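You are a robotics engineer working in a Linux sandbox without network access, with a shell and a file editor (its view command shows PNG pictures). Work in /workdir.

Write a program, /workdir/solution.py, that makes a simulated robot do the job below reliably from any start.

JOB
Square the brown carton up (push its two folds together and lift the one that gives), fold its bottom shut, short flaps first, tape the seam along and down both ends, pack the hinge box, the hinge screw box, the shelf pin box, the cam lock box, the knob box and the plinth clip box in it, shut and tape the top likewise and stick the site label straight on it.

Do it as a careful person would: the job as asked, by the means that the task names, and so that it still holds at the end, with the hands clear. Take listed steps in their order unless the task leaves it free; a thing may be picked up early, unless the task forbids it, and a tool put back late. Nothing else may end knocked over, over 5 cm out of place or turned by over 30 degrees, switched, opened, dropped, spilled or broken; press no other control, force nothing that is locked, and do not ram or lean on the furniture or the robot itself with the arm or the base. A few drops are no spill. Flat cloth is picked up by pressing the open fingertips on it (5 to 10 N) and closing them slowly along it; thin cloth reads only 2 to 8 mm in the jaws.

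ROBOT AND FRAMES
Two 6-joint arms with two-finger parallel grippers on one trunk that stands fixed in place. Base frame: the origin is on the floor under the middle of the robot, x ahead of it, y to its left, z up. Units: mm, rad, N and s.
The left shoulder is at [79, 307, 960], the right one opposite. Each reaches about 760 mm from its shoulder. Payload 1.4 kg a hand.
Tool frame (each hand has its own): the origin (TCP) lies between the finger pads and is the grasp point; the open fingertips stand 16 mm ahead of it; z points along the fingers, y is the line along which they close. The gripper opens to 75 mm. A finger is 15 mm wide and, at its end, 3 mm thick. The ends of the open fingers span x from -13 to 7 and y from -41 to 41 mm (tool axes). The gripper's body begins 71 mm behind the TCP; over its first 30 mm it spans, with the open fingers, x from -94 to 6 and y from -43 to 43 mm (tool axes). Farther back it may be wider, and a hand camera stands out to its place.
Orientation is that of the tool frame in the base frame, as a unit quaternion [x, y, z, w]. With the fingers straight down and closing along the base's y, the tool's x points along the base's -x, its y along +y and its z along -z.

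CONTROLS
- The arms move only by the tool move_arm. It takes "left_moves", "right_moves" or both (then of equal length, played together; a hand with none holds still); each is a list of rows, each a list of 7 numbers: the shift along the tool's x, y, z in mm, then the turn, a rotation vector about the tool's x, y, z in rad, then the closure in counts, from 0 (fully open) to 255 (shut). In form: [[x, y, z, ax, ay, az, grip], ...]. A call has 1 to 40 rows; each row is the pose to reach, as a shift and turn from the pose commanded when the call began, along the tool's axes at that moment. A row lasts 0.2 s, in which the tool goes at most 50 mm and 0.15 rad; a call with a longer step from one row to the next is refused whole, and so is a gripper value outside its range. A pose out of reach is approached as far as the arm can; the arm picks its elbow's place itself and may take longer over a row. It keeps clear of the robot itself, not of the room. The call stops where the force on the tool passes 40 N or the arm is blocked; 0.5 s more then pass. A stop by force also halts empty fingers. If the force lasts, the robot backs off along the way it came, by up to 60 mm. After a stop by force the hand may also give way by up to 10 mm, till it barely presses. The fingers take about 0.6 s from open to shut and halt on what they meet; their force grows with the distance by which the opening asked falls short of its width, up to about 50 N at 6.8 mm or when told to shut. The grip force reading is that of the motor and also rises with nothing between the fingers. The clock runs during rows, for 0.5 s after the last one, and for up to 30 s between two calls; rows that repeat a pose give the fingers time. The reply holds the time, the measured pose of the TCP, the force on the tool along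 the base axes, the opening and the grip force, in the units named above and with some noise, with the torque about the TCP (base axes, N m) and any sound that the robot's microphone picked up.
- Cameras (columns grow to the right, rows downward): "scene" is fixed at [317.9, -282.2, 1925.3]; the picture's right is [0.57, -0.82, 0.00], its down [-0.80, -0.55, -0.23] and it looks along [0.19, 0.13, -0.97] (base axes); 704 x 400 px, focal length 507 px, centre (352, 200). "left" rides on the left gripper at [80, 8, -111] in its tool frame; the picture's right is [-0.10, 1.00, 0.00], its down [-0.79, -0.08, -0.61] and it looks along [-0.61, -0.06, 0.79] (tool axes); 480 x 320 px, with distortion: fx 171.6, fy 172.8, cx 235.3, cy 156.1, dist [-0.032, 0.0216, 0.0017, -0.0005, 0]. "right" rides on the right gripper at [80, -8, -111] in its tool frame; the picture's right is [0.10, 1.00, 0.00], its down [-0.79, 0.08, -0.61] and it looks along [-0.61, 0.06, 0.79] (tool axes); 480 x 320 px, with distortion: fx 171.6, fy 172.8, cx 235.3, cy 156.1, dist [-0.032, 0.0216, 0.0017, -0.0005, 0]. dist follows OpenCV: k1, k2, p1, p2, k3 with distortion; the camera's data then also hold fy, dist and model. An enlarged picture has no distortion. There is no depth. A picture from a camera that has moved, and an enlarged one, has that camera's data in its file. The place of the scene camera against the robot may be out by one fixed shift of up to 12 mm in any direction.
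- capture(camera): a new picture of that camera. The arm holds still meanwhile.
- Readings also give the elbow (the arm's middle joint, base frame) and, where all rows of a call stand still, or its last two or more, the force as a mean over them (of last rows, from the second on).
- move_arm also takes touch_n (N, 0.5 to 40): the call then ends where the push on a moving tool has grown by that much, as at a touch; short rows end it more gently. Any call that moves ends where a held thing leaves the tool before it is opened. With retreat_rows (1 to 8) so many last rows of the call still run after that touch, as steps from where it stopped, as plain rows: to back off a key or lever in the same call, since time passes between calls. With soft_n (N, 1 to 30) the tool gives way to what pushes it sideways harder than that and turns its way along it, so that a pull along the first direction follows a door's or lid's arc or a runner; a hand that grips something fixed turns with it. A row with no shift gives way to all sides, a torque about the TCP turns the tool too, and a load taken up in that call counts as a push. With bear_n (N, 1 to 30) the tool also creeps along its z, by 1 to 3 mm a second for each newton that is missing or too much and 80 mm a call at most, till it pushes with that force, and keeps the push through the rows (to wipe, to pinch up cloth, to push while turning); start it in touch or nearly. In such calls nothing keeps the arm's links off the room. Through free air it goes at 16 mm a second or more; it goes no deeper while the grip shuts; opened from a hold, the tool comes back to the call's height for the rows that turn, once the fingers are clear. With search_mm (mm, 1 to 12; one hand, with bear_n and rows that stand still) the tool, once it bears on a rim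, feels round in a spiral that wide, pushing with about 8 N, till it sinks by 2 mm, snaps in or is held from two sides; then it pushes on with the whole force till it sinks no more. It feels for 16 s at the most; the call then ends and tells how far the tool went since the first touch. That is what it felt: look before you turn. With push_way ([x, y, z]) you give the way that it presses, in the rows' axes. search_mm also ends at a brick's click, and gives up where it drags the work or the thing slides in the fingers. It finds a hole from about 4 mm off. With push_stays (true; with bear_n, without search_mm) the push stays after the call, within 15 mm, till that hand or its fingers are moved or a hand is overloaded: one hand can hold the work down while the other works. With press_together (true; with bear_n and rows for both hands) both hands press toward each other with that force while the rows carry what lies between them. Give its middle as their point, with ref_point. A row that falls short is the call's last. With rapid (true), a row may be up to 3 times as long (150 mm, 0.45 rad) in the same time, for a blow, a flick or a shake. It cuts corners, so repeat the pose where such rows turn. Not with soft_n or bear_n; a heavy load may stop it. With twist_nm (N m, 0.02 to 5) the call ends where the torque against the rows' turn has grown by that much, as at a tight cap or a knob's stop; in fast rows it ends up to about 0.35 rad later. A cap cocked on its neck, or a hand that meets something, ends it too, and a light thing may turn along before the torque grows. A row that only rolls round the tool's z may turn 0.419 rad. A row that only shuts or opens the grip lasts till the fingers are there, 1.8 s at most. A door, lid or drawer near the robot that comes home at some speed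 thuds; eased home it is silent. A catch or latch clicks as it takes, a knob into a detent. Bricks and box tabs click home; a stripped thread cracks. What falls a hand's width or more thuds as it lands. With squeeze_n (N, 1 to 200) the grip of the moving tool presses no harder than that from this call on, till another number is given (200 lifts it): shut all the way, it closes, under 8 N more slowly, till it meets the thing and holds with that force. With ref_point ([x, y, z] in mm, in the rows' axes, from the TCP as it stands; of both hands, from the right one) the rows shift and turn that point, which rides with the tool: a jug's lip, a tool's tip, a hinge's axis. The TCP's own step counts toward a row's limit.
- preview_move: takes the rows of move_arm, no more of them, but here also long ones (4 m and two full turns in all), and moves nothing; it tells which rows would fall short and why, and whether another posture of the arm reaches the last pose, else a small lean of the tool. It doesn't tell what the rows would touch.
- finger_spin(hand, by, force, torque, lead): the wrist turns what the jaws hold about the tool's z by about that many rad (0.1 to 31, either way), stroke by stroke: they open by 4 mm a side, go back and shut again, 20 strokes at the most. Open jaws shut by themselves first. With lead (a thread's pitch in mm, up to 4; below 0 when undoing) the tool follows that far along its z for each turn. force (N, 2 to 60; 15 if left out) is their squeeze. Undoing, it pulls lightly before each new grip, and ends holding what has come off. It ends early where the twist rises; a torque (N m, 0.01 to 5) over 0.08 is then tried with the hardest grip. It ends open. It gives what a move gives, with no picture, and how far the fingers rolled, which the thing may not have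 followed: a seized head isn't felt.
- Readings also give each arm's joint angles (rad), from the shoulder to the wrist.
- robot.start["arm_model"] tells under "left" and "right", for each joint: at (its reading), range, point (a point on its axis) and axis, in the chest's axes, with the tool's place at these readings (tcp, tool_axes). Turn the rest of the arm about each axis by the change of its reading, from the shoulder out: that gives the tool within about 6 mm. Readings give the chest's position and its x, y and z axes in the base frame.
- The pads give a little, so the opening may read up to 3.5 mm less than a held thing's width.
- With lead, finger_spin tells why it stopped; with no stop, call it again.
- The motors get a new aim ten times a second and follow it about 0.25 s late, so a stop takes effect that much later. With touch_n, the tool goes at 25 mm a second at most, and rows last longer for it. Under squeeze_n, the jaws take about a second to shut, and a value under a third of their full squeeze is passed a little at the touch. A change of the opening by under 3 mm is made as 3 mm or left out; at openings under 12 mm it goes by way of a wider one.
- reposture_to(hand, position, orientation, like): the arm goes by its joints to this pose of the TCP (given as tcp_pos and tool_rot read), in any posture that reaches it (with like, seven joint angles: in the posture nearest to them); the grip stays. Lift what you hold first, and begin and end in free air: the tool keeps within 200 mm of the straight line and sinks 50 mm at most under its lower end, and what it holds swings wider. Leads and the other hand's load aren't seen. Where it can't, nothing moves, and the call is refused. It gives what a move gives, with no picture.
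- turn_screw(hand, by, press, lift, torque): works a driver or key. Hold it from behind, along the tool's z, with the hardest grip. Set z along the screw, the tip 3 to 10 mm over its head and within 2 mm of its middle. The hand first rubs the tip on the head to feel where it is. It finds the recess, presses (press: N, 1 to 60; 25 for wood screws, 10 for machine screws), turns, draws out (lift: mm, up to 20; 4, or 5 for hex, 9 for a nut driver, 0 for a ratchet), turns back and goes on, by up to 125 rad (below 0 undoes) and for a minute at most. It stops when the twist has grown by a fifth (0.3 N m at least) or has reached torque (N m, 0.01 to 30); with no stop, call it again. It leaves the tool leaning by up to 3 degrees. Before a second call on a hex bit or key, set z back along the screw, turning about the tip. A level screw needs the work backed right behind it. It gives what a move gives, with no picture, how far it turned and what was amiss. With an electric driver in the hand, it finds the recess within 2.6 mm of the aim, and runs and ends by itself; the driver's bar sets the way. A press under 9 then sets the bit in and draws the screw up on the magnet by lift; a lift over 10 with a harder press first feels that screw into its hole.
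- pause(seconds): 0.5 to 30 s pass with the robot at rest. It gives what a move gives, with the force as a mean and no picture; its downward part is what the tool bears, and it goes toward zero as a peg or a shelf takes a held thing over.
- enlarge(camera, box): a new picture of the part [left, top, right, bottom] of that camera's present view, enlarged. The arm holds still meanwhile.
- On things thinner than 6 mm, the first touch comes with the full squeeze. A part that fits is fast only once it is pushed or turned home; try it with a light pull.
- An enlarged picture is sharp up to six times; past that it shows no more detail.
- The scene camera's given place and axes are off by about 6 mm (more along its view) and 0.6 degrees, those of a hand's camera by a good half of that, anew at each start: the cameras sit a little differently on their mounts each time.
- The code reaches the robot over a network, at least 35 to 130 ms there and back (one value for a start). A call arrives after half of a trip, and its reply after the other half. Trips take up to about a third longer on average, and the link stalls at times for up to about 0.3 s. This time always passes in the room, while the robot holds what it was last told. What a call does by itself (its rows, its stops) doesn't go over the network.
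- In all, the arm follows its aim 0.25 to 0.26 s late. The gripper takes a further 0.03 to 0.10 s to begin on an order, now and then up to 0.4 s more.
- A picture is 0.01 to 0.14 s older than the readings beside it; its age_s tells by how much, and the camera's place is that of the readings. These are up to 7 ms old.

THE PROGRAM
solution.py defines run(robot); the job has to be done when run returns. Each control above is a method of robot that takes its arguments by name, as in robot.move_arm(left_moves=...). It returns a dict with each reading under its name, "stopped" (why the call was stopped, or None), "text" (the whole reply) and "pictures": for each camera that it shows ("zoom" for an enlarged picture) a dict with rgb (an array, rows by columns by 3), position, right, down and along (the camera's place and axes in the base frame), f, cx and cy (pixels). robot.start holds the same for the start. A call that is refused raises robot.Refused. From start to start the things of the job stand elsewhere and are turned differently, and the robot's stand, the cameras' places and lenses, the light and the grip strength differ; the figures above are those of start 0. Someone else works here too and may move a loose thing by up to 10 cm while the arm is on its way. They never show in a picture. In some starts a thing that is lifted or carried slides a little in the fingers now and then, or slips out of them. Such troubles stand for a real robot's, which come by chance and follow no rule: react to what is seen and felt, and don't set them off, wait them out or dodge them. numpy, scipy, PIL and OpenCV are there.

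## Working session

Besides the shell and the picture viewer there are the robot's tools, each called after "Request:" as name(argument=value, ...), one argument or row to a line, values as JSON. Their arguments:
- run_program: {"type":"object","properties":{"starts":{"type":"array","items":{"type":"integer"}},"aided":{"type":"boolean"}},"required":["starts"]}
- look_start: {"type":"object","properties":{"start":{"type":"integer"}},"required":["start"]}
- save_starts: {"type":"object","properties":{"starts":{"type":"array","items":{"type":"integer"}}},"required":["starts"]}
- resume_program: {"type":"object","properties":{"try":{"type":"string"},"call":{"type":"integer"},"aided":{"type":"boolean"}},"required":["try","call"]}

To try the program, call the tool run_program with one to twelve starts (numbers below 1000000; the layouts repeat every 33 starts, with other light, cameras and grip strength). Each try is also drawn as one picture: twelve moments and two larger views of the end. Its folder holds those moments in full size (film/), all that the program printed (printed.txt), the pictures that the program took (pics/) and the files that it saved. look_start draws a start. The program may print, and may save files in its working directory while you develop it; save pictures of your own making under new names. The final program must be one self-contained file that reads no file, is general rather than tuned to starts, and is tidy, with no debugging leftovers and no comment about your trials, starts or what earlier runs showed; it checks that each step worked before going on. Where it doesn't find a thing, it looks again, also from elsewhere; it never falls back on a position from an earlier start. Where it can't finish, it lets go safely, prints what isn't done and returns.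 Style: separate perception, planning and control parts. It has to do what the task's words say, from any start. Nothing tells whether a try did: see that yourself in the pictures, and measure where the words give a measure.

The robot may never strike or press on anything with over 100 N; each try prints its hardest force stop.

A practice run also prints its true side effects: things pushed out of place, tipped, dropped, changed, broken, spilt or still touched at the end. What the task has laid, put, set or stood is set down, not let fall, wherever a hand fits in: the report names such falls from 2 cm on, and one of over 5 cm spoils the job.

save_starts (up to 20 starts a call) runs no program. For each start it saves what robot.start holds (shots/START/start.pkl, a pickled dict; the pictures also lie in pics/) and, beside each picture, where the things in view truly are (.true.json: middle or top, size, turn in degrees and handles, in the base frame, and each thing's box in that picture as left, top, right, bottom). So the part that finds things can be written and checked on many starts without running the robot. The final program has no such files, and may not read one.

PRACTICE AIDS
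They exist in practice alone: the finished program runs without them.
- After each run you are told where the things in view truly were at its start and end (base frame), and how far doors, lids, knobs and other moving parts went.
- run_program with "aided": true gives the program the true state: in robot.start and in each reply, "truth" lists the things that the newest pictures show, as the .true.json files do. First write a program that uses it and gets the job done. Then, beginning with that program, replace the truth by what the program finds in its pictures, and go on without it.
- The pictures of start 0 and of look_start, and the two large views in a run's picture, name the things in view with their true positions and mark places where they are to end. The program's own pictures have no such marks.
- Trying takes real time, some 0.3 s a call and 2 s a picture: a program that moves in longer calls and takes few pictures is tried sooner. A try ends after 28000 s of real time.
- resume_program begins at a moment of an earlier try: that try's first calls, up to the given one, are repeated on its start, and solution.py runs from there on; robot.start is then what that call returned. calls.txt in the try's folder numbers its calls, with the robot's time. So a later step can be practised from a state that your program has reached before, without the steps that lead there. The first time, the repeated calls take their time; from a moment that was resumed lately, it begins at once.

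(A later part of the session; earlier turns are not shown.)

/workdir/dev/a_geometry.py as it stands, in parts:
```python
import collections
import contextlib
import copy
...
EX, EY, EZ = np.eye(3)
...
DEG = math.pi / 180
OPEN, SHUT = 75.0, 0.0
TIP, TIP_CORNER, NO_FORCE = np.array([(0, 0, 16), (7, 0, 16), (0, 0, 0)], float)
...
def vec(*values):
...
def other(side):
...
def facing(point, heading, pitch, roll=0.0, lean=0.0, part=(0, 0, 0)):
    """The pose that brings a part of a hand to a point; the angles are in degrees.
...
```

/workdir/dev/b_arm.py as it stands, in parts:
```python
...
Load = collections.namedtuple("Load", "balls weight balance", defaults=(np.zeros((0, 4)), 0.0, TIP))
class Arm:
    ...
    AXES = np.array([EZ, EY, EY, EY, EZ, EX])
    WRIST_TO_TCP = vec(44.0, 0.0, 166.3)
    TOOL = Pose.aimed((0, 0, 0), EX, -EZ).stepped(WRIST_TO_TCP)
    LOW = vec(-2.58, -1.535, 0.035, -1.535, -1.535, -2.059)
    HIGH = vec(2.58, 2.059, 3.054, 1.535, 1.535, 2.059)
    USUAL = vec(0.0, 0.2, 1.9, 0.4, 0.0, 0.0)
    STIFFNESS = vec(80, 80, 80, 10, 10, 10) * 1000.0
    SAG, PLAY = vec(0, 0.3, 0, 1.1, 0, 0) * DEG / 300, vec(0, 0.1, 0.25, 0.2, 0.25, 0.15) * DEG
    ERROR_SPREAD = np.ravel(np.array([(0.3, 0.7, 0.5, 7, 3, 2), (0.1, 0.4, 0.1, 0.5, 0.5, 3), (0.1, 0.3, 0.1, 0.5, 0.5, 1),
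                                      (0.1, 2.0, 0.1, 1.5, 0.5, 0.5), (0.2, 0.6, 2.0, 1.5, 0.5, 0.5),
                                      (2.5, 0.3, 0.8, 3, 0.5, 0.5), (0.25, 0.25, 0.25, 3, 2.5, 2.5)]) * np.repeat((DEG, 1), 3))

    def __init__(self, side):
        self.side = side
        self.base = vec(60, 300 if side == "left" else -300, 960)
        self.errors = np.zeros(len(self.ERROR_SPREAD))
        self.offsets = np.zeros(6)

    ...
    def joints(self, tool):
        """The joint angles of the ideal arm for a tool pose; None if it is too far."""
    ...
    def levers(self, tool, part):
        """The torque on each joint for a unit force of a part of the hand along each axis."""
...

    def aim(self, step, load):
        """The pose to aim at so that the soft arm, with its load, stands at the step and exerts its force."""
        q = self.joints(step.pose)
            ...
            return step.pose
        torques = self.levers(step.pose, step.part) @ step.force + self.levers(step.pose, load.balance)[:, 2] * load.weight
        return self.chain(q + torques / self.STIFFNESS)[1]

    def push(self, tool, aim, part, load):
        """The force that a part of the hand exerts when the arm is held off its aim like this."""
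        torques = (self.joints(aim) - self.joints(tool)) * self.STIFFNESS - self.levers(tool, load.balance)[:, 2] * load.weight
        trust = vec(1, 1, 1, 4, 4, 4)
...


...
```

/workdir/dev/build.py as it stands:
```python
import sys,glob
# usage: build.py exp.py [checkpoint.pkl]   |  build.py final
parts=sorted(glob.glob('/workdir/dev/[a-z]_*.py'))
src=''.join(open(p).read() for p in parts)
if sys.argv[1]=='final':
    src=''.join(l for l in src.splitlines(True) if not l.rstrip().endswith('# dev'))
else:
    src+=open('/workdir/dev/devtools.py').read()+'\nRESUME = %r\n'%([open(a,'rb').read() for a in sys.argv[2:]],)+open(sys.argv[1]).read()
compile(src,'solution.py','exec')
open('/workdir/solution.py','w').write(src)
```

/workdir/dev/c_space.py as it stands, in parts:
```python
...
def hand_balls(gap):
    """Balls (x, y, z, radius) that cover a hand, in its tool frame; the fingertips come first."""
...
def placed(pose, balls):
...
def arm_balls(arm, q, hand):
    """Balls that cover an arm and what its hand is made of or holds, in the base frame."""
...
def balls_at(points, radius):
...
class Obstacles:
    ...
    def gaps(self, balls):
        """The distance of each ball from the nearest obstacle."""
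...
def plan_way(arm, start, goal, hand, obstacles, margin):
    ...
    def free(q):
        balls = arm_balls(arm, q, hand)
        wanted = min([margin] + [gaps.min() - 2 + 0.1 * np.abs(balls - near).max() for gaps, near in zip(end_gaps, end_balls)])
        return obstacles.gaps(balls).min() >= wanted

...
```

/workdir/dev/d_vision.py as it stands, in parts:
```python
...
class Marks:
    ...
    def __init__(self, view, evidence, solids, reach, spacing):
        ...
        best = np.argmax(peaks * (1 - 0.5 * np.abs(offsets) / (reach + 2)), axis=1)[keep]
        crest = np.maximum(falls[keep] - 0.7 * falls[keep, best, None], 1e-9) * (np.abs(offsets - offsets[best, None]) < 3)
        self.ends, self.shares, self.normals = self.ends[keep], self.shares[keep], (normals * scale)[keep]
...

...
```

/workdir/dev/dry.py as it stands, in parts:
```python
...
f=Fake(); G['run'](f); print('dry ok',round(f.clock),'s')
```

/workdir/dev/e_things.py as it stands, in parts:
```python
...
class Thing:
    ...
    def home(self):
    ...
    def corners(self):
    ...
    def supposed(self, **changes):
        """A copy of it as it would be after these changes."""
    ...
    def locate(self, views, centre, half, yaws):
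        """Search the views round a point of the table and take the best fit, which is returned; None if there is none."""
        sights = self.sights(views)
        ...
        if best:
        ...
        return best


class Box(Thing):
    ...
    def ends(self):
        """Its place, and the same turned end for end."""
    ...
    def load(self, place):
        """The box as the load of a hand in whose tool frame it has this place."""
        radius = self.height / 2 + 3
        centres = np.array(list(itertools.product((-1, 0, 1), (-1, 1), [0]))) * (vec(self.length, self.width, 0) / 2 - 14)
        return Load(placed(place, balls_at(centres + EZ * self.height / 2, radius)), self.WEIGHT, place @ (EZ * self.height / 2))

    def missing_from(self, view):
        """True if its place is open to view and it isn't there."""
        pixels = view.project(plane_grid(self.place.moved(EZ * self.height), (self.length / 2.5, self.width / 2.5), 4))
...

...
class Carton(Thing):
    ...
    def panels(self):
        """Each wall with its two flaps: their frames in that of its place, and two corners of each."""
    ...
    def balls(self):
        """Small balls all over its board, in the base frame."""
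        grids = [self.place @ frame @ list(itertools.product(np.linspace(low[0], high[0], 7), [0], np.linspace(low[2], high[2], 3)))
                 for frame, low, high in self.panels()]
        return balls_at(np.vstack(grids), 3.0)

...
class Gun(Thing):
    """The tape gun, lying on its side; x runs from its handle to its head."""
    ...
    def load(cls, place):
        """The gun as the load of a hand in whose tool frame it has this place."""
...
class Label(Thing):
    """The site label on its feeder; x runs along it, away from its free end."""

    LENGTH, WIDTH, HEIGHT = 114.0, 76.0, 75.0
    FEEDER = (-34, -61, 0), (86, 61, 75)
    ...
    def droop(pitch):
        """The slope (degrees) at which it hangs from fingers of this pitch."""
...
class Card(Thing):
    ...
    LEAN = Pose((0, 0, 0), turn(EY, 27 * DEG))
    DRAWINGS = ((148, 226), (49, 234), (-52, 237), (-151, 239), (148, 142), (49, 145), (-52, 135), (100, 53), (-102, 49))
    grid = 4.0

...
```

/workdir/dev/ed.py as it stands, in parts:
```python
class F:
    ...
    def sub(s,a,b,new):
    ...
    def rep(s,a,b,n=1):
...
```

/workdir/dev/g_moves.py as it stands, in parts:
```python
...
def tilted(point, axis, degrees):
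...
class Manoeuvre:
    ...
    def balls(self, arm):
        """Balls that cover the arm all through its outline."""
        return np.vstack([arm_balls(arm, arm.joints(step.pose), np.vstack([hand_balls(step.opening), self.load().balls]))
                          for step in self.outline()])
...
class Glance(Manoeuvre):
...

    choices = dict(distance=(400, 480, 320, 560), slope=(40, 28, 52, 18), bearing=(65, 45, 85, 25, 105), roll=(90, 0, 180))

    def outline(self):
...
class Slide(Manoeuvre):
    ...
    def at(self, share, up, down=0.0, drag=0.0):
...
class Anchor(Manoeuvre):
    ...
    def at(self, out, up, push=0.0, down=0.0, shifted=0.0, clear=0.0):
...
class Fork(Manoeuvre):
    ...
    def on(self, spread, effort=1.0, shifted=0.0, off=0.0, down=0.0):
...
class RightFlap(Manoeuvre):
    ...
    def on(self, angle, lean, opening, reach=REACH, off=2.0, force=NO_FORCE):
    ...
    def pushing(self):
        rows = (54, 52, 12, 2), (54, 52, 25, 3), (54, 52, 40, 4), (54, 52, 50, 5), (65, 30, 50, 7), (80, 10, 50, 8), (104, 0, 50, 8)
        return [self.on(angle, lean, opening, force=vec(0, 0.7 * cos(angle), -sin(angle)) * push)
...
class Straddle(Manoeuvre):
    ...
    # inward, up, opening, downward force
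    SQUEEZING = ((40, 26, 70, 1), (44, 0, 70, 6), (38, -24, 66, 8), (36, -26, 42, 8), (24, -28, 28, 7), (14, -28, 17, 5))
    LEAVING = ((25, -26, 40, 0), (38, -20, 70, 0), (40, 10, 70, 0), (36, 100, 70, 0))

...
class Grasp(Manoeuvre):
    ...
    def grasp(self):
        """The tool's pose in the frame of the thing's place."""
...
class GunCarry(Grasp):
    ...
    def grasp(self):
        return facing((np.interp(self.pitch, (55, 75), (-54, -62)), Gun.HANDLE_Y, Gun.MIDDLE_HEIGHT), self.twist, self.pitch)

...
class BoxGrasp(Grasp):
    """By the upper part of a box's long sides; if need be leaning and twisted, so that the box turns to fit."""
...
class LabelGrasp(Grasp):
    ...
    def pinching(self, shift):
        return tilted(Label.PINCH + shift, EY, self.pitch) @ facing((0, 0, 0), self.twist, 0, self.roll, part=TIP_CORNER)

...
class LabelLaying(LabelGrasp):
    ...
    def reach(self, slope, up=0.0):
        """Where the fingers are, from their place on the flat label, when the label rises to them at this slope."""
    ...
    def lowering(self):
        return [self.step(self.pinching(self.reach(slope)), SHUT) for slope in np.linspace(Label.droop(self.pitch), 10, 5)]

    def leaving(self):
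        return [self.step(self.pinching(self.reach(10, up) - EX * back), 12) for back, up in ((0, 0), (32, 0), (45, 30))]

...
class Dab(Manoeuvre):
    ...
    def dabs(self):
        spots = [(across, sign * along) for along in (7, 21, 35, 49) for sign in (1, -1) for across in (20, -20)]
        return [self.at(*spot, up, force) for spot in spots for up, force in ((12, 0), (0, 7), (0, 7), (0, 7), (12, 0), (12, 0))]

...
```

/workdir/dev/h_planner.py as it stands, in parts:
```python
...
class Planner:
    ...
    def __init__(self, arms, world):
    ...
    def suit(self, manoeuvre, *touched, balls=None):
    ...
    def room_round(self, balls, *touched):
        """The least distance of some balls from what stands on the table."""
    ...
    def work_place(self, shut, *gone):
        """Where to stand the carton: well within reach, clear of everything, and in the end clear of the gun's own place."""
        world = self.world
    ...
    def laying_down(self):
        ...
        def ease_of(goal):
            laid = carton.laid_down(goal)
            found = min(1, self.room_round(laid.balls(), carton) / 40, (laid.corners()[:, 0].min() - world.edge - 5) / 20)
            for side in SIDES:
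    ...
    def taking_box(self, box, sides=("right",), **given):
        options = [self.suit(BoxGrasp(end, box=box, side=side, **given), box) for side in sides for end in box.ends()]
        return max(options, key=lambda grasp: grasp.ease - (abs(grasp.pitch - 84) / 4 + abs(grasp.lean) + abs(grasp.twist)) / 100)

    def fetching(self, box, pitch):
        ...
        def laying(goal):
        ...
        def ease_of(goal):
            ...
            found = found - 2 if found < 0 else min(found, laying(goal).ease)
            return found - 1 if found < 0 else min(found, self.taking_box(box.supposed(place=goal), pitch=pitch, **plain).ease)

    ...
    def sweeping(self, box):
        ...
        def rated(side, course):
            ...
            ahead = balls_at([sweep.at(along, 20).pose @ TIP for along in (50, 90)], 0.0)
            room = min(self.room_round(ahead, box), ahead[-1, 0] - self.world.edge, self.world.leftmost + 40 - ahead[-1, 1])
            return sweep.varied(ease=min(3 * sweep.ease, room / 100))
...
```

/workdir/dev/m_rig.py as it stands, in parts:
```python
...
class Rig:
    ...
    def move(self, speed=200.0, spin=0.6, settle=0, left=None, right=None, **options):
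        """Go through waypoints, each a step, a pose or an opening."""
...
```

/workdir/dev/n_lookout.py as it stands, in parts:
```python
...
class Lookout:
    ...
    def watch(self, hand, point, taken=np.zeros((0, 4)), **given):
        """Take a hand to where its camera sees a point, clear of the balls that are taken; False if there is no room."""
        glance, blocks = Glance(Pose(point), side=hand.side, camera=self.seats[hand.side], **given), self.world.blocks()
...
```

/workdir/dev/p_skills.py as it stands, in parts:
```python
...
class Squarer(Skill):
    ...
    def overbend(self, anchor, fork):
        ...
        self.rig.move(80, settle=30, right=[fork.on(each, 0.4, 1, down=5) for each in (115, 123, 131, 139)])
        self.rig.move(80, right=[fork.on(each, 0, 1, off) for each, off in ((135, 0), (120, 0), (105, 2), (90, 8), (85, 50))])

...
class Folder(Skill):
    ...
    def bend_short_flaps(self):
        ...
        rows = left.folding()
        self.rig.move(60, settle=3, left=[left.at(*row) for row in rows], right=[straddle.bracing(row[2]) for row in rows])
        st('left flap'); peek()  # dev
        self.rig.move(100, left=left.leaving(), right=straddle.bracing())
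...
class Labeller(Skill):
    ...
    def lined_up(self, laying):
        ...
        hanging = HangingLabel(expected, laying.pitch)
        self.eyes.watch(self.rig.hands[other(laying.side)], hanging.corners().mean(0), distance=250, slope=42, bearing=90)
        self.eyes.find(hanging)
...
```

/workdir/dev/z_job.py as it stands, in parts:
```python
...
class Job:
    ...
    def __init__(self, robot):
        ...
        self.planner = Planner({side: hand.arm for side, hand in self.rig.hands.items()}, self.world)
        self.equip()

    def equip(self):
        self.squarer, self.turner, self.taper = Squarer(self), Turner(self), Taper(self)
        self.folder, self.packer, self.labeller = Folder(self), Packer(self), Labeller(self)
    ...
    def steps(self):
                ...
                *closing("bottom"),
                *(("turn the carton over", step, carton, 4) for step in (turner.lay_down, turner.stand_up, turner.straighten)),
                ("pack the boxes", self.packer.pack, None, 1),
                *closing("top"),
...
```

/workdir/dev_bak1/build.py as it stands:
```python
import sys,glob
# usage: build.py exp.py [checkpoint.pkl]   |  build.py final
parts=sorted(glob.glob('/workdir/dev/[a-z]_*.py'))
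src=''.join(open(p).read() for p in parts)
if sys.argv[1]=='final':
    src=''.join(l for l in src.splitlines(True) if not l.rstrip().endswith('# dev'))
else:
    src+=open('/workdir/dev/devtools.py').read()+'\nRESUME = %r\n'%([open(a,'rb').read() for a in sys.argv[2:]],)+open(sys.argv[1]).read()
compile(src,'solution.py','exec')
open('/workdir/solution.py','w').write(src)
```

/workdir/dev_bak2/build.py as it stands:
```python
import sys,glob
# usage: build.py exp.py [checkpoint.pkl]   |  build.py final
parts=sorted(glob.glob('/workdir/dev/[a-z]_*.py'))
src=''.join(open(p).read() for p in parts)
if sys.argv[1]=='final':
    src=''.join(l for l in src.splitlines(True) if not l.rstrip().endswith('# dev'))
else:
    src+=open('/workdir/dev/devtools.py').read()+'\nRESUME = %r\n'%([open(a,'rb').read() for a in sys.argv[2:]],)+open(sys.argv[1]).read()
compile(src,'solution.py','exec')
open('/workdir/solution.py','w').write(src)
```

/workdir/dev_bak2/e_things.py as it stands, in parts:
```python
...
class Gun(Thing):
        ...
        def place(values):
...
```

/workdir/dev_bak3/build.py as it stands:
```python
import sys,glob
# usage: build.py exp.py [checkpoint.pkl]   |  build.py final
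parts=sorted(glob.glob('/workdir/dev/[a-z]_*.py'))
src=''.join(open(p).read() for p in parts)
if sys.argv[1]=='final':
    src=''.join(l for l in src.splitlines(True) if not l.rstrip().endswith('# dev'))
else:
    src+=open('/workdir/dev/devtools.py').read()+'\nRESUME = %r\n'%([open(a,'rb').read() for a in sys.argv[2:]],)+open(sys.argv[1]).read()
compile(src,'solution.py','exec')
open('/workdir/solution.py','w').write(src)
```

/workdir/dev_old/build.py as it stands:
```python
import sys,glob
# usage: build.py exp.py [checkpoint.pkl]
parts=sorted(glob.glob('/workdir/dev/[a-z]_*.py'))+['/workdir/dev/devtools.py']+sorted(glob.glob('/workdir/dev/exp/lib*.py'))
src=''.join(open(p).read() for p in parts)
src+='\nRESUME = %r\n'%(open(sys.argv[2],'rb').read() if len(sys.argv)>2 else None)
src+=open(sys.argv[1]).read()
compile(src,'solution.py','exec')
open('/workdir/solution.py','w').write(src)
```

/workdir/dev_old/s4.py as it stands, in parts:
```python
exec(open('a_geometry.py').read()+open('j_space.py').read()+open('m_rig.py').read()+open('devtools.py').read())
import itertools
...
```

```bash
cd /workdir/dev; export OMP_NUM_THREADS=1; cat > /tmp/e1.py <<'E'
exec(open('/workdir/dev/ed.py').read())
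with F('a_geometry.py') as f:
    f.rep('import collections\n','''"""Squares up a flat carton, folds and tapes its bottom, packs six boxes, tapes the top and labels it.

Perception fits the outlines of known shapes to the pictures and calibrates arms and cameras on them.
Planning suits each manoeuvre to the arms' reach and the room on the table, and finds free ways.
Control plays the manoeuvres, checks each by sight, feel or sound, and repeats what did not work.
"""

import collections
''')
with F('b_arm.py') as f:
    f.sub('    ERROR_SPREAD = ','\n    def __init__(self, side):','''    ERROR_SPREAD = np.ravel(np.repeat((DEG, 1), 3) * np.array([
        (0.3, 0.7, 0.5, 7, 3, 2), (0.1, 0.4, 0.1, 0.5, 0.5, 3), (0.1, 0.3, 0.1, 0.5, 0.5, 1),
        (0.1, 2.0, 0.1, 1.5, 0.5, 0.5), (0.2, 0.6, 2.0, 1.5, 0.5, 0.5), (2.5, 0.3, 0.8, 3, 0.5, 0.5),
        (0.25, 0.25, 0.25, 3, 2.5, 2.5)]))
''')
    f.rep('''    def aim(self, step, load):''','''    def burden(self, tool, load):
        """The torque with which each joint bears a load."""
        return self.levers(tool, load.balance)[:, 2] * load.weight

    def aim(self, step, load):''')
    f.rep('self.levers(step.pose, load.balance)[:, 2] * load.weight\n        return self.chain','self.burden(step.pose, load)\n        return self.chain')
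    f.rep('* self.STIFFNESS - self.levers(tool, load.balance)[:, 2] * load.weight','* self.STIFFNESS - self.burden(tool, load)')
with F('c_space.py') as f:
    f.rep('''        wanted = min([margin] + [gaps.min() - 2 + 0.1 * np.abs(balls - near).max() for gaps, near in zip(end_gaps, end_balls)])
        return obstacles.gaps(balls).min() >= wanted''','''        near_ends = [gaps.min() - 2 + 0.1 * np.abs(balls - near).max() for gaps, near in zip(end_gaps, end_balls)]
        return obstacles.gaps(balls).min() >= min(margin, *near_ends)''')
with F('d_vision.py') as f:
    f.rep('''1e-9) * (np.abs(offsets - offsets[best, None]) < 3)''','''1e-9)
        crest = crest * (np.abs(offsets - offsets[best, None]) < 3)''')
with F('e_things.py') as f:
    f.rep('"""Search the views round a point of the table and take the best fit, which is returned; None if there is none."""','"""Search the views round a point of the table; take the best fit, if there is one, and return it."""')
    f.sub('        radius = self.height / 2 + 3\n','\n    def missing_from','''        middle, half = EZ * self.height / 2, vec(self.length, self.width, 0) / 2 - 14
        centres = middle + half * list(itertools.product((-1, 0, 1), (-1, 1), [0]))
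        return Load(placed(place, balls_at(centres, self.height / 2 + 3)), self.WEIGHT, place @ middle)
''')
    f.sub('        grids = [self.place @ frame @ list(itertools','        return balls_at(np.vstack(grids)','''        shares = np.array(list(itertools.product(np.linspace(0, 1, 7), [0.5], (0, 0.5, 1))))
        grids = [self.place @ frame @ (low * (1 - shares) + high * shares) for frame, low, high in self.panels()]
''')
    f.rep('(-151, 239), (148, 142),','(-151, 239),\n                (148, 142),')
    f.rep('LENGTH, WIDTH, HEIGHT = 114.0, 76.0, 75.0','HEIGHT = 75.0')
with F('g_moves.py') as f:
    f.rep('''        return np.vstack([arm_balls(arm, arm.joints(step.pose), np.vstack([hand_balls(step.opening), self.load().balls]))''',
    '''        load = self.load().balls
        return np.vstack([arm_balls(arm, arm.joints(step.pose), np.vstack([hand_balls(step.opening), load]))''')
    f.rep('bearing=(65, 45, 85, 25, 105), roll=(90, 0, 180))','bearing=(65, 45, 85, 25, 105),\n                   roll=(90, 0, 180))')
    f.rep('rows = (54, 52, 12, 2), (54, 52, 25, 3), (54, 52, 40, 4), (54, 52, 50, 5), (65, 30, 50, 7), (80, 10, 50, 8), (104, 0, 50, 8)',
          'rows = ((54, 52, 12, 2), (54, 52, 25, 3), (54, 52, 40, 4), (54, 52, 50, 5),\n                (65, 30, 50, 7), (80, 10, 50, 8), (104, 0, 50, 8))')
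    f.rep('(38, -24, 66, 8), (36, -26, 42, 8),','(38, -24, 66, 8),\n                 (36, -26, 42, 8),')
    f.rep('''        return facing((np.interp(self.pitch, (55, 75), (-54, -62)), Gun.HANDLE_Y, Gun.MIDDLE_HEIGHT), self.twist, self.pitch)''',
    '''        along = np.interp(self.pitch, (55, 75), (-54, -62))
        return facing((along, Gun.HANDLE_Y, Gun.MIDDLE_HEIGHT), self.twist, self.pitch)''')
    f.rep('''        return tilted(Label.PINCH + shift, EY, self.pitch) @ facing((0, 0, 0), self.twist, 0, self.roll, part=TIP_CORNER)''',
    '''        level = facing((0, 0, 0), self.twist, 0, self.roll, part=TIP_CORNER)
        return tilted(Label.PINCH + shift, EY, self.pitch) @ level''')
    f.rep('''        return [self.step(self.pinching(self.reach(slope)), SHUT) for slope in np.linspace(Label.droop(self.pitch), 10, 5)]''',
    '''        slopes = np.linspace(Label.droop(self.pitch), 10, 5)
        return [self.step(self.pinching(self.reach(slope)), SHUT) for slope in slopes]''')
    f.rep('''        return [self.step(self.pinching(self.reach(10, up) - EX * back), 12) for back, up in ((0, 0), (32, 0), (45, 30))]''',
    '''        rows = (0, 0), (32, 0), (45, 30)
        return [self.step(self.pinching(self.reach(10, up) - EX * back), 12) for back, up in rows]''')
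    f.rep('''        return [self.at(*spot, up, force) for spot in spots for up, force in ((12, 0), (0, 7), (0, 7), (0, 7), (12, 0), (12, 0))]''',
    '''        rows = (12, 0), (0, 7), (0, 7), (0, 7), (12, 0), (12, 0)
        return [self.at(*spot, up, force) for spot in spots for up, force in rows]''')
with F('h_planner.py') as f:
    f.rep('''"""Where to stand the carton: well within reach, clear of everything, and in the end clear of the gun's own place."""''','''"""Where to stand the carton: well within reach and clear of everything, in the end also of the gun's home."""''')
    f.rep('''            found = min(1, self.room_round(laid.balls(), carton) / 40, (laid.corners()[:, 0].min() - world.edge - 5) / 20)''',
    '''            from_edge = laid.corners()[:, 0].min() - world.edge
            found = min(1, self.room_round(laid.balls(), carton) / 40, (from_edge - 5) / 20)''')
    f.rep('''        options = [self.suit(BoxGrasp(end, box=box, side=side, **given), box) for side in sides for end in box.ends()]
        return max(options, key=lambda grasp: grasp.ease - (abs(grasp.pitch - 84) / 4 + abs(grasp.lean) + abs(grasp.twist)) / 100)''',
    '''        def merit(grasp):
            return grasp.ease - (abs(grasp.pitch - 84) / 4 + abs(grasp.lean) + abs(grasp.twist)) / 100

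        options = [self.suit(BoxGrasp(end, box=box, side=side, **given), box) for side in sides for end in box.ends()]
        return max(options, key=merit)''')
    f.rep('''            return found - 1 if found < 0 else min(found, self.taking_box(box.supposed(place=goal), pitch=pitch, **plain).ease)''',
    '''            moved = box.supposed(place=goal)
            return found - 1 if found < 0 else min(found, self.taking_box(moved, pitch=pitch, **plain).ease)''')
    f.rep('''            room = min(self.room_round(ahead, box), ahead[-1, 0] - self.world.edge, self.world.leftmost + 40 - ahead[-1, 1])''',
    '''            x, y = ahead[-1, :2]
            room = min(self.room_round(ahead, box), x - self.world.edge, self.world.leftmost + 40 - y)''')
with F('n_lookout.py') as f:
    f.rep('"""Take a hand to where its camera sees a point, clear of the balls that are taken; False if there is no room."""','"""Take a hand to where its camera sees a point, clear of the room taken; False if there is no such place."""')
with F('p_skills.py') as f:
    f.rep('''        self.rig.move(80, right=[fork.on(each, 0, 1, off) for each, off in ((135, 0), (120, 0), (105, 2), (90, 8), (85, 50))])''',
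    '''        easing = (135, 0), (120, 0), (105, 2), (90, 8), (85, 50)
        self.rig.move(80, right=[fork.on(each, 0, 1, off) for each, off in easing])''')
    f.rep('left=[left.at(*row) for row in rows], right=[straddle','left=[left.at(*row) for row in rows],\n                      right=[straddle')
    f.rep('''        self.eyes.watch(self.rig.hands[other(laying.side)], hanging.corners().mean(0), distance=250, slope=42, bearing=90)''',
    '''        idle = self.rig.hands[other(laying.side)]
        self.eyes.watch(idle, hanging.corners().mean(0), distance=250, slope=42, bearing=90)''')
with F('z_job.py') as f:
    f.rep('''        self.equip()

    def equip(self):
''','''        self.equip()  # dev
    def equip(self):  # dev
''')
    f.rep('''*(("turn the carton over", step, carton, 4) for step in (turner.lay_down, turner.stand_up, turner.straighten)),''','''*(("turn the carton over", step, carton, 4)
                  for step in (turner.lay_down, turner.stand_up, turner.straighten)),''')
E
python3 /tmp/e1.py; awk 'length>120{print FILENAME":"FNR": "$0}' [a-z]_*.py | grep -v "# dev$"; python3 build.py exp/a.py && timeout 400 python3 dry.py 5 2>&1 | tail -3; cat dry.py | head -60
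```

```text
plan Dab(80 90) 1.00
The carton is packed, taped and labelled.
dry ok 795 s
# dry.py: run /workdir/solution.py against an ideal robot (no physics)
import pickle,sys,os,numpy as np
os.chdir('/tmp'); G={}; import re; src=open('/workdir/solution.py').read(); i=src.index('    def approach(self, thing'); src=src[:i]+re.sub(r'if [^\n]*\.gap [^\n]*:','if 0:',src[i:]); src=src.replace('if not 7 < flat - self.span() < 32','if 0').replace('if self.span() < 380','if 0').replace('if np.abs(error).max() > 24','if 0').replace('TIP_CORNER)[2] > 10','TIP_CORNER)[2] > 1000'); exec(compile(src,'/workdir/solution.py','exec'),G)
Pose,Rotation,SIDES=G['Pose'],G['Rotation'],G['SIDES']
class Fake:
    class Refused(Exception): pass
    def __init__(s):
        s.start=pickle.load(open(f'/workdir/shots/{sys.argv[1] if len(sys.argv)>1 else 7}/start.pkl','rb')); s.pics=s.start['pictures']; s.clock=0
        s.P={h:Pose(s.start[h+'_tcp_pos'],Rotation.from_quat(s.start[h+'_tool_rot']).as_matrix()) for h in SIDES}; s.g={h:0 for h in SIDES}
        if G['RESUME']:
            H=G['loads'](G['RESUME'][0])[1].rig.hands; s.P={h:H[h].told for h in SIDES}; s.g={h:255-H[h].opening*3.4 for h in SIDES}
        s.start.update(s.r())
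    def r(s):
        d=dict(stopped=None,text='clock heard: rip',clock=s.clock)
        for h in SIDES: d.update({h+'_tcp_pos':s.P[h].p,h+'_tool_rot':Rotation.from_matrix(s.P[h].R).as_quat(),h+'_contact_force':[0,0,0],h+'_moment':[0,0,0],h+'_finger_gap':75*(1-s.g[h]/255)})
        return d
    def move_arm(s,**k):
        for h in SIDES:
            if h+'_moves' in k:
                P=[Pose()]+[Pose(r[:3],G['spun'](r[3:6])) for r in k[h+'_moves']]; g=np.max([a.gap(b) for a,b in zip(P,P[1:])],0); assert g[0]<50 and g[1]<.15,g
                r=k[h+'_moves'][-1]; s.P[h]=s.P[h]@P[-1]; s.g[h]=r[6]; n=len(k[h+'_moves'])
        s.clock+=n*.2+.6; return s.r()
    def reposture_to(s,hand,position,orientation): s.P[hand]=Pose(position,Rotation.from_quat(orientation).as_matrix()); return s.r()
    def pause(s,seconds): return s.r()
    def capture(s,camera): return dict(pictures=s.pics,text='clock')
    def enlarge(s,camera,box): return dict(pictures={'zoom':s.pics[camera]},text='clock')
G['DRY']=True; G['Hand'].holds=lambda s,t:True; G['Lookout'].hold_on_gun=lambda s,g:g
def survey(s):
    w=G['loads'](open('/workdir/dev/layouts.pkl','rb').read())[int(sys.argv[1])]; w.boxes.sort(key=lambda b: [k[0] for k in G['Box'].KINDS].index(b.name))
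    for a,b in zip((s.world.carton,s.world.gun,s.world.label,s.world.card,*s.world.boxes),(w.carton,w.gun,w.label,w.card,*w.boxes)): a.place=b.place
    s.world.edge=round(w.edge/50-.3)*50
    for h in (s.rig.right,s.rig.left): s.step_aside(h)
    s.world.surveyed=True
G['Lookout'].survey=survey; G['Lookout'].boxes_moved=G['Lookout'].long_flap_stands=lambda s:False; G['Lookout'].find=lambda *a,**k: None
G['log']=lambda *a: print(*[f'{x:.2f}' if isinstance(x,float) else x for x in a]) if str(a[0]).strip().startswith(('??','plan','TROUBLE','GAVE')) else None
f=Fake(); G['run'](f); print('dry ok',round(f.clock),'s')
```

```bash
cd /workdir/dev; cp -r /workdir/dev /workdir/dev_bak4; python3 build.py final; wc /workdir/solution.py; grep -n "# dev\|log(\|peek(\|pickle\|open(" /workdir/solution.py | head; python3 -m py_compile /workdir/solution.py && echo ok; head -60 /workdir/solution.py
```

```text
  3177  17117 151812 /workdir/solution.py
496:        logs = np.log((cv2.GaussianBlur(self.rgb.astype(np.float32), (0, 0), 0.7) + 8) / (self.white + 8))
ok
"""Squares up a flat carton, folds and tapes its bottom, packs six boxes, tapes the top and labels it.

Perception fits the outlines of known shapes to the pictures and calibrates arms and cameras on them.
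Planning suits each manoeuvre to the arms' reach and the room on the table, and finds free ways.
Control plays the manoeuvres, checks each by sight, feel or sound, and repeats what did not work.
"""

import collections
import contextlib
import copy
import functools
import itertools
import math
import re

import cv2
import numpy as np
from scipy import ndimage, spatial
from scipy.spatial.transform import Rotation

# ======================================================================================
# Geometry (mm, rad)
# ======================================================================================

EX, EY, EZ = np.eye(3)
SIDES = ("left", "right")
DEG = math.pi / 180
OPEN, SHUT = 75.0, 0.0
TIP, TIP_CORNER, NO_FORCE = np.array([(0, 0, 16), (7, 0, 16), (0, 0, 0)], float)


class Trouble(Exception):
    """A step that could not be done or did not work."""


def vec(*values):
    return np.array(values, float)


def unit(v):
    v = np.asarray(v, float)
    return v / np.linalg.norm(v)


def turn(axis, angle):
    """Rotation matrix for an angle about an axis."""
    return spun(unit(axis) * angle)


def spun(vector):
    """Rotation matrix for a rotation vector."""
    return cv2.Rodrigues(np.asarray(vector, float))[0]


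def rotvec(matrix):
    return Rotation.from_matrix(matrix).as_rotvec()


def wrap(angle, period=2 * math.pi):
    return (angle + period / 2) % period - period / 2
```

Request:
run_program(
  starts=[20,21,22,23],
)

```text
start 20: the program ran to its end; ended at 1030 s after 652 calls; force stops 0; side effects: none; picture: runs/089_start20/film.png
truly, at the start (base frame, mm): hinge box middle [386.0, 227.0, 758.0], turned -98.0 degrees; brown carton inside top [492.0, -140.0, 828.0], turned -103.0 degrees; hinge screw box middle [390.0, 141.0, 756.0], turned -104.0 degrees; shelf pin box middle [401.0, 41.0, 754.0], turned -81.0 degrees; cam lock box middle [555.0, 269.0, 757.0], turned -76.0 degrees; knob box middle [511.0, 143.0, 759.0], turned -107.0 degrees; plinth clip box middle [525.0, 29.0, 757.0], turned -92.0 degrees; site label middle [629.0, 104.0, 815.0], turned -66.0 degrees; brown carton left bottom flap middle [455.0, -96.0, 749.0], turned to 0.0 degrees (shut 90.0, open 0.0); brown carton front bottom flap middle [444.0, -129.0, 742.0], turned to 0.0 degrees (shut 90.0, open 0.0); brown carton back bottom flap middle [406.0, -295.0, 752.0], turned to 0.0 degrees (shut 90.0, open 0.0); brown carton left wall middle [543.0, -115.0, 749.0], turned to 2.0 degrees (shut 90.0, open 0.0); brown carton back wall middle [498.0, -315.0, 752.0], turned to 178.0 degrees (shut 90.0, open 0.0); brown carton left top flap middle [631.0, -135.0, 749.0], turned to 0.0 degrees (shut 90.0, open 0.0); brown carton front top flap middle [627.0, -170.0, 742.0], turned to 0.0 degrees (shut 90.0, open 0.0); brown carton back top flap middle [590.0, -336.0, 752.0], turned to 0.0 degrees (shut 90.0, open 0.0)
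truly, at the end (base frame, mm): hinge box middle [503.0, -382.0, 765.0], turned -157.0 degrees; brown carton inside top [500.0, -305.0, 748.0], turned -66.0 degrees; hinge screw box middle [565.0, -362.0, 763.0], turned -157.0 degrees; shelf pin box middle [473.0, -312.0, 759.0], turned -155.0 degrees; knob box middle [478.0, -323.0, 799.0], turned -156.0 degrees; plinth clip box middle [532.0, -310.0, 797.0], turned -154.0 degrees; site label middle [467.0, -325.0, 845.0], turned -156.0 degrees
truly, parts that move: brown carton left bottom flap turns from 90 (shut) to 0 (open) degrees: 0 at the start, 0 to 162.4 on the way, 89.7 at the end; brown carton front bottom flap turns from 90 (shut) to 0 (open) degrees: 0 at the start, -1.5 to 90.3 on the way, 90 at the end; brown carton back bottom flap turns from 90 (shut) to 0 (open) degrees: 0 at the start, -3.8 to 90.3 on the way, 90 at the end; brown carton left wall turns from 90 (shut) to 0 (open) degrees: 2 at the start, 2 to 135 on the way, 89.4 at the end; brown carton back wall turns from 90 (shut) to 0 (open) degrees: 178 at the start, 45 to 178 on the way, 90.6 at the end; brown carton left top flap turns from 90 (shut) to 0 (open) degrees: 0 at the start, -2.6 to 162.8 on the way, 89.9 at the end; brown carton front top flap turns from 90 (shut) to 0 (open) degrees: 0 at the start, -1.8 to 90.3 on the way, 90.2 at the end; brown carton back top flap turns from 90 (shut) to 0 (open) degrees: 0 at the start, -0.6 to 90.3 on the way, 90.2 at the end
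Trying again, since stopped in row 6 (right hand): the held thing left the tool; the commanded pose is now the measured one.
Trying again, since the knob box is not where it was.
The carton is packed, taped and labelled.

start 21: the program ran to its end; ended at 449 s after 262 calls; force stops 0; side effects: none; picture: runs/089_start21/film.png
truly, at the start (base frame, mm): brown carton middle [495.0, -220.0, 742.0], turned -90.0 degrees; hinge box middle [382.0, 120.0, 758.0], turned -88.0 degrees; brown carton inside top [450.0, -220.0, 828.0], turned -90.0 degrees; hinge screw box middle [349.0, 50.0, 756.0], turned 98.0 degrees; shelf pin box middle [365.0, 194.0, 754.0], turned 104.0 degrees; cam lock box middle [580.0, 141.0, 757.0], turned 11.0 degrees; knob box middle [484.0, 156.0, 759.0], turned 102.0 degrees; plinth clip box middle [487.0, 46.0, 757.0], turned 69.0 degrees; site label middle [615.0, 25.0, 815.0], turned -90.0 degrees; brown carton left bottom flap middle [405.0, -185.0, 749.0], turned to 0.0 degrees (shut 90.0, open 0.0); brown carton front bottom flap middle [401.0, -220.0, 742.0], turned to 0.0 degrees (shut 90.0, open 0.0); brown carton left wall middle [495.0, -185.0, 749.0], turned to 2.0 degrees (shut 90.0, open 0.0); brown carton back bottom flap middle [401.0, -390.0, 752.0], turned to 0.0 degrees (shut 90.0, open 0.0); brown carton left top flap middle [585.0, -185.0, 749.0], turned to 0.0 degrees (shut 90.0, open 0.0); brown carton front top flap middle [589.0, -220.0, 742.0], turned to 0.0 degrees (shut 90.0, open 0.0); brown carton back wall middle [495.0, -390.0, 752.0], turned to 178.0 degrees (shut 90.0, open 0.0)
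truly, at the end (base frame, mm): brown carton middle [491.0, -212.0, 915.0], turned -83.0 degrees; hinge box middle [382.0, 120.0, 758.0], turned -88.0 degrees; hinge screw box middle [349.0, 50.0, 756.0], turned 98.0 degrees; shelf pin box middle [365.0, 194.0, 754.0], turned 104.0 degrees; cam lock box middle [580.0, 141.0, 757.0], turned 11.0 degrees; knob box middle [484.0, 156.0, 759.0], turned 102.0 degrees; plinth clip box middle [487.0, 46.0, 757.0], turned 69.0 degrees; site label middle [615.0, 25.0, 815.0], turned -90.0 degrees
truly, parts that move: brown carton left bottom flap turns from 90 (shut) to 0 (open) degrees: 0 at the start, 0 to 153 on the way, 90 at the end; brown carton front bottom flap turns from 90 (shut) to 0 (open) degrees: 0 at the start, -1.9 to 90.3 on the way, 90.2 at the end; brown carton left wall turns from 90 (shut) to 0 (open) degrees: 2 at the start, 2 to 135 on the way, 89 at the end; brown carton back bottom flap turns from 90 (shut) to 0 (open) degrees: 0 at the start, -1.9 to 90.3 on the way, 90.2 at the end; brown carton left top flap turns from 90 (shut) to 0 (open) degrees: 0 at the start, 0 to 0 on the way, 0 at the end; brown carton front top flap turns from 90 (shut) to 0 (open) degrees: 0 at the start, 0 to 1.4 on the way, 1.4 at the end; brown carton back wall turns from 90 (shut) to 0 (open) degrees: 178 at the start, 45 to 178 on the way, 91 at the end; brown carton right bottom flap turns from 90 (shut) to 0 (open) degrees: -0 at the start, -0 to 166.8 on the way, 90 at the end
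Trying again, since there is no free way for the left hand.
Stopped, since there is no free way for the left hand. Not done: turn the carton over, pack the boxes, fold the top, tape the top, put the tape gun back, stick the label on, smooth the label down, take the hands away.

start 22: the program ran to its end; ended at 1095 s after 720 calls; force stops 0; side effects: none; picture: runs/089_start22/film.png
truly, at the start (base frame, mm): brown carton middle [445.0, -220.0, 742.0], turned -90.0 degrees; hinge box middle [341.0, 190.0, 758.0], turned -101.0 degrees; brown carton inside top [400.0, -220.0, 828.0], turned -90.0 degrees; hinge screw box middle [332.0, 41.0, 756.0], turned -92.0 degrees; shelf pin box middle [332.0, -38.0, 754.0], turned -89.0 degrees; cam lock box middle [442.0, 120.0, 757.0], turned -88.0 degrees; knob box middle [447.0, 22.0, 759.0], turned -115.0 degrees; plinth clip box middle [476.0, 203.0, 757.0], turned -145.0 degrees; site label middle [565.0, 25.0, 815.0], turned -90.0 degrees; brown carton left bottom flap middle [355.0, -185.0, 749.0], turned to 0.0 degrees (shut 90.0, open 0.0); brown carton front bottom flap middle [351.0, -220.0, 742.0], turned to 0.0 degrees (shut 90.0, open 0.0); brown carton left wall middle [445.0, -185.0, 749.0], turned to 2.0 degrees (shut 90.0, open 0.0); brown carton back bottom flap middle [351.0, -390.0, 752.0], turned to 0.0 degrees (shut 90.0, open 0.0); brown carton left top flap middle [535.0, -185.0, 749.0], turned to 0.0 degrees (shut 90.0, open 0.0); brown carton back wall middle [445.0, -390.0, 752.0], turned to 178.0 degrees (shut 90.0, open 0.0); brown carton front top flap middle [539.0, -220.0, 742.0], turned to 0.0 degrees (shut 90.0, open 0.0)
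truly, at the end (base frame, mm): brown carton middle [569.0, -305.0, 792.0], turned -66.0 degrees; hinge box middle [487.0, -414.0, 765.0], turned -156.0 degrees; brown carton inside top [490.0, -339.0, 748.0], turned -66.0 degrees; hinge screw box middle [550.0, -395.0, 763.0], turned -155.0 degrees; shelf pin box middle [463.0, -345.0, 759.0], turned -156.0 degrees; cam lock box middle [516.0, -328.0, 762.0], turned -155.0 degrees; knob box middle [465.0, -356.0, 799.0], turned 24.0 degrees; site label middle [455.0, -360.0, 845.0], turned -157.0 degrees
truly, parts that move: brown carton left bottom flap turns from 90 (shut) to 0 (open) degrees: 0 at the start, 0 to 148.6 on the way, 89.7 at the end; brown carton front bottom flap turns from 90 (shut) to 0 (open) degrees: 0 at the start, -1.9 to 90.3 on the way, 90 at the end; brown carton left wall turns from 90 (shut) to 0 (open) degrees: 2 at the start, 2 to 135 on the way, 89.4 at the end; brown carton back bottom flap turns from 90 (shut) to 0 (open) degrees: 0 at the start, -4.5 to 90.3 on the way, 90 at the end; brown carton left top flap turns from 90 (shut) to 0 (open) degrees: 0 at the start, -1.8 to 159.2 on the way, 89.9 at the end; brown carton back wall turns from 90 (shut) to 0 (open) degrees: 178 at the start, 45 to 178 on the way, 90.6 at the end; brown carton front top flap turns from 90 (shut) to 0 (open) degrees: 0 at the start, -10.4 to 90.3 on the way, 90.2 at the end; brown carton back top flap turns from 90 (shut) to 0 (open) degrees: 0 at the start, -1.1 to 90.3 on the way, 90.2 at the end
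Trying again, since a move was refused: row 1 steps farther than a row can; nothing moved.
Trying again, since the fingers missed the flap.
Trying again, since stopped in row 6 (right hand): the held thing left the tool; the commanded pose is now the measured one.
Trying again, since the hinge screw box is not where it was.
Trying again, since stopped in row 8 (right hand): the held thing left the tool; the commanded pose is now the measured one.
Trying again, since the cam lock box did not get down to its place in the carton.
Trying again, since stopped in row 7 (right hand): the held thing left the tool; the commanded pose is now the measured one.
The carton is packed, taped and labelled.

start 23: the program ran to its end; ended at 964 s after 586 calls; force stops 0; side effects: none; picture: runs/089_start23/film.png
truly, at the start (base frame, mm): brown carton middle [545.0, -170.0, 742.0], turned -90.0 degrees; hinge box middle [432.0, 170.0, 758.0], turned -88.0 degrees; brown carton inside top [500.0, -170.0, 828.0], turned -90.0 degrees; hinge screw box middle [432.0, 91.0, 756.0], turned -92.0 degrees; shelf pin box middle [502.0, 250.0, 754.0], turned -74.0 degrees; cam lock box middle [542.0, 170.0, 757.0], turned -88.0 degrees; knob box middle [577.0, 16.0, 759.0], turned -168.0 degrees; plinth clip box middle [374.0, 7.0, 757.0], turned 178.0 degrees; site label middle [665.0, 75.0, 815.0], turned -90.0 degrees; brown carton left bottom flap middle [455.0, -135.0, 749.0], turned to 0.0 degrees (shut 90.0, open 0.0); brown carton front bottom flap middle [451.0, -170.0, 742.0], turned to 0.0 degrees (shut 90.0, open 0.0); brown carton left wall middle [545.0, -135.0, 749.0], turned to 2.0 degrees (shut 90.0, open 0.0); brown carton back bottom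 flap middle [451.0, -340.0, 752.0], turned to 0.0 degrees (shut 90.0, open 0.0); brown carton back wall middle [545.0, -340.0, 752.0], turned to 178.0 degrees (shut 90.0, open 0.0); brown carton left top flap middle [635.0, -135.0, 749.0], turned to 0.0 degrees (shut 90.0, open 0.0); brown carton front top flap middle [639.0, -170.0, 742.0], turned to 0.0 degrees (shut 90.0, open 0.0)
truly, at the end (base frame, mm): brown carton middle [542.0, -286.0, 792.0], turned -66.0 degrees; hinge box middle [462.0, -394.0, 765.0], turned -157.0 degrees; hinge screw box middle [526.0, -378.0, 763.0], turned -156.0 degrees; shelf pin box middle [436.0, -327.0, 759.0], turned 25.0 degrees; cam lock box middle [489.0, -306.0, 762.0], turned -156.0 degrees; knob box middle [439.0, -335.0, 799.0], turned 23.0 degrees; plinth clip box middle [495.0, -323.0, 797.0], turned 25.0 degrees; site label middle [429.0, -338.0, 845.0], turned -156.0 degrees; brown carton back wall middle [384.0, -357.0, 792.0], turned to 90.5 degrees (shut 90.0, open 0.0)
truly, parts that move: brown carton left bottom flap turns from 90 (shut) to 0 (open) degrees: 0 at the start, 0 to 164.5 on the way, 89.7 at the end; brown carton front bottom flap turns from 90 (shut) to 0 (open) degrees: 0 at the start, -1.5 to 90.3 on the way, 90 at the end; brown carton left wall turns from 90 (shut) to 0 (open) degrees: 2 at the start, 2 to 135 on the way, 89.5 at the end; brown carton back bottom flap turns from 90 (shut) to 0 (open) degrees: 0 at the start, -3 to 90.3 on the way, 90 at the end; brown carton back wall turns from 90 (shut) to 0 (open) degrees: 178 at the start, 45 to 178 on the way, 90.5 at the end; brown carton left top flap turns from 90 (shut) to 0 (open) degrees: 0 at the start, -1.4 to 162.6 on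 the way, 89.9 at the end; brown carton front top flap turns from 90 (shut) to 0 (open) degrees: 0 at the start, -6 to 90.3 on the way, 90.2 at the end; brown carton right bottom flap turns from 90 (shut) to 0 (open) degrees: -0 at the start, -0 to 108.6 on the way, 89.7 at the end
The carton is packed, taped and labelled.
```

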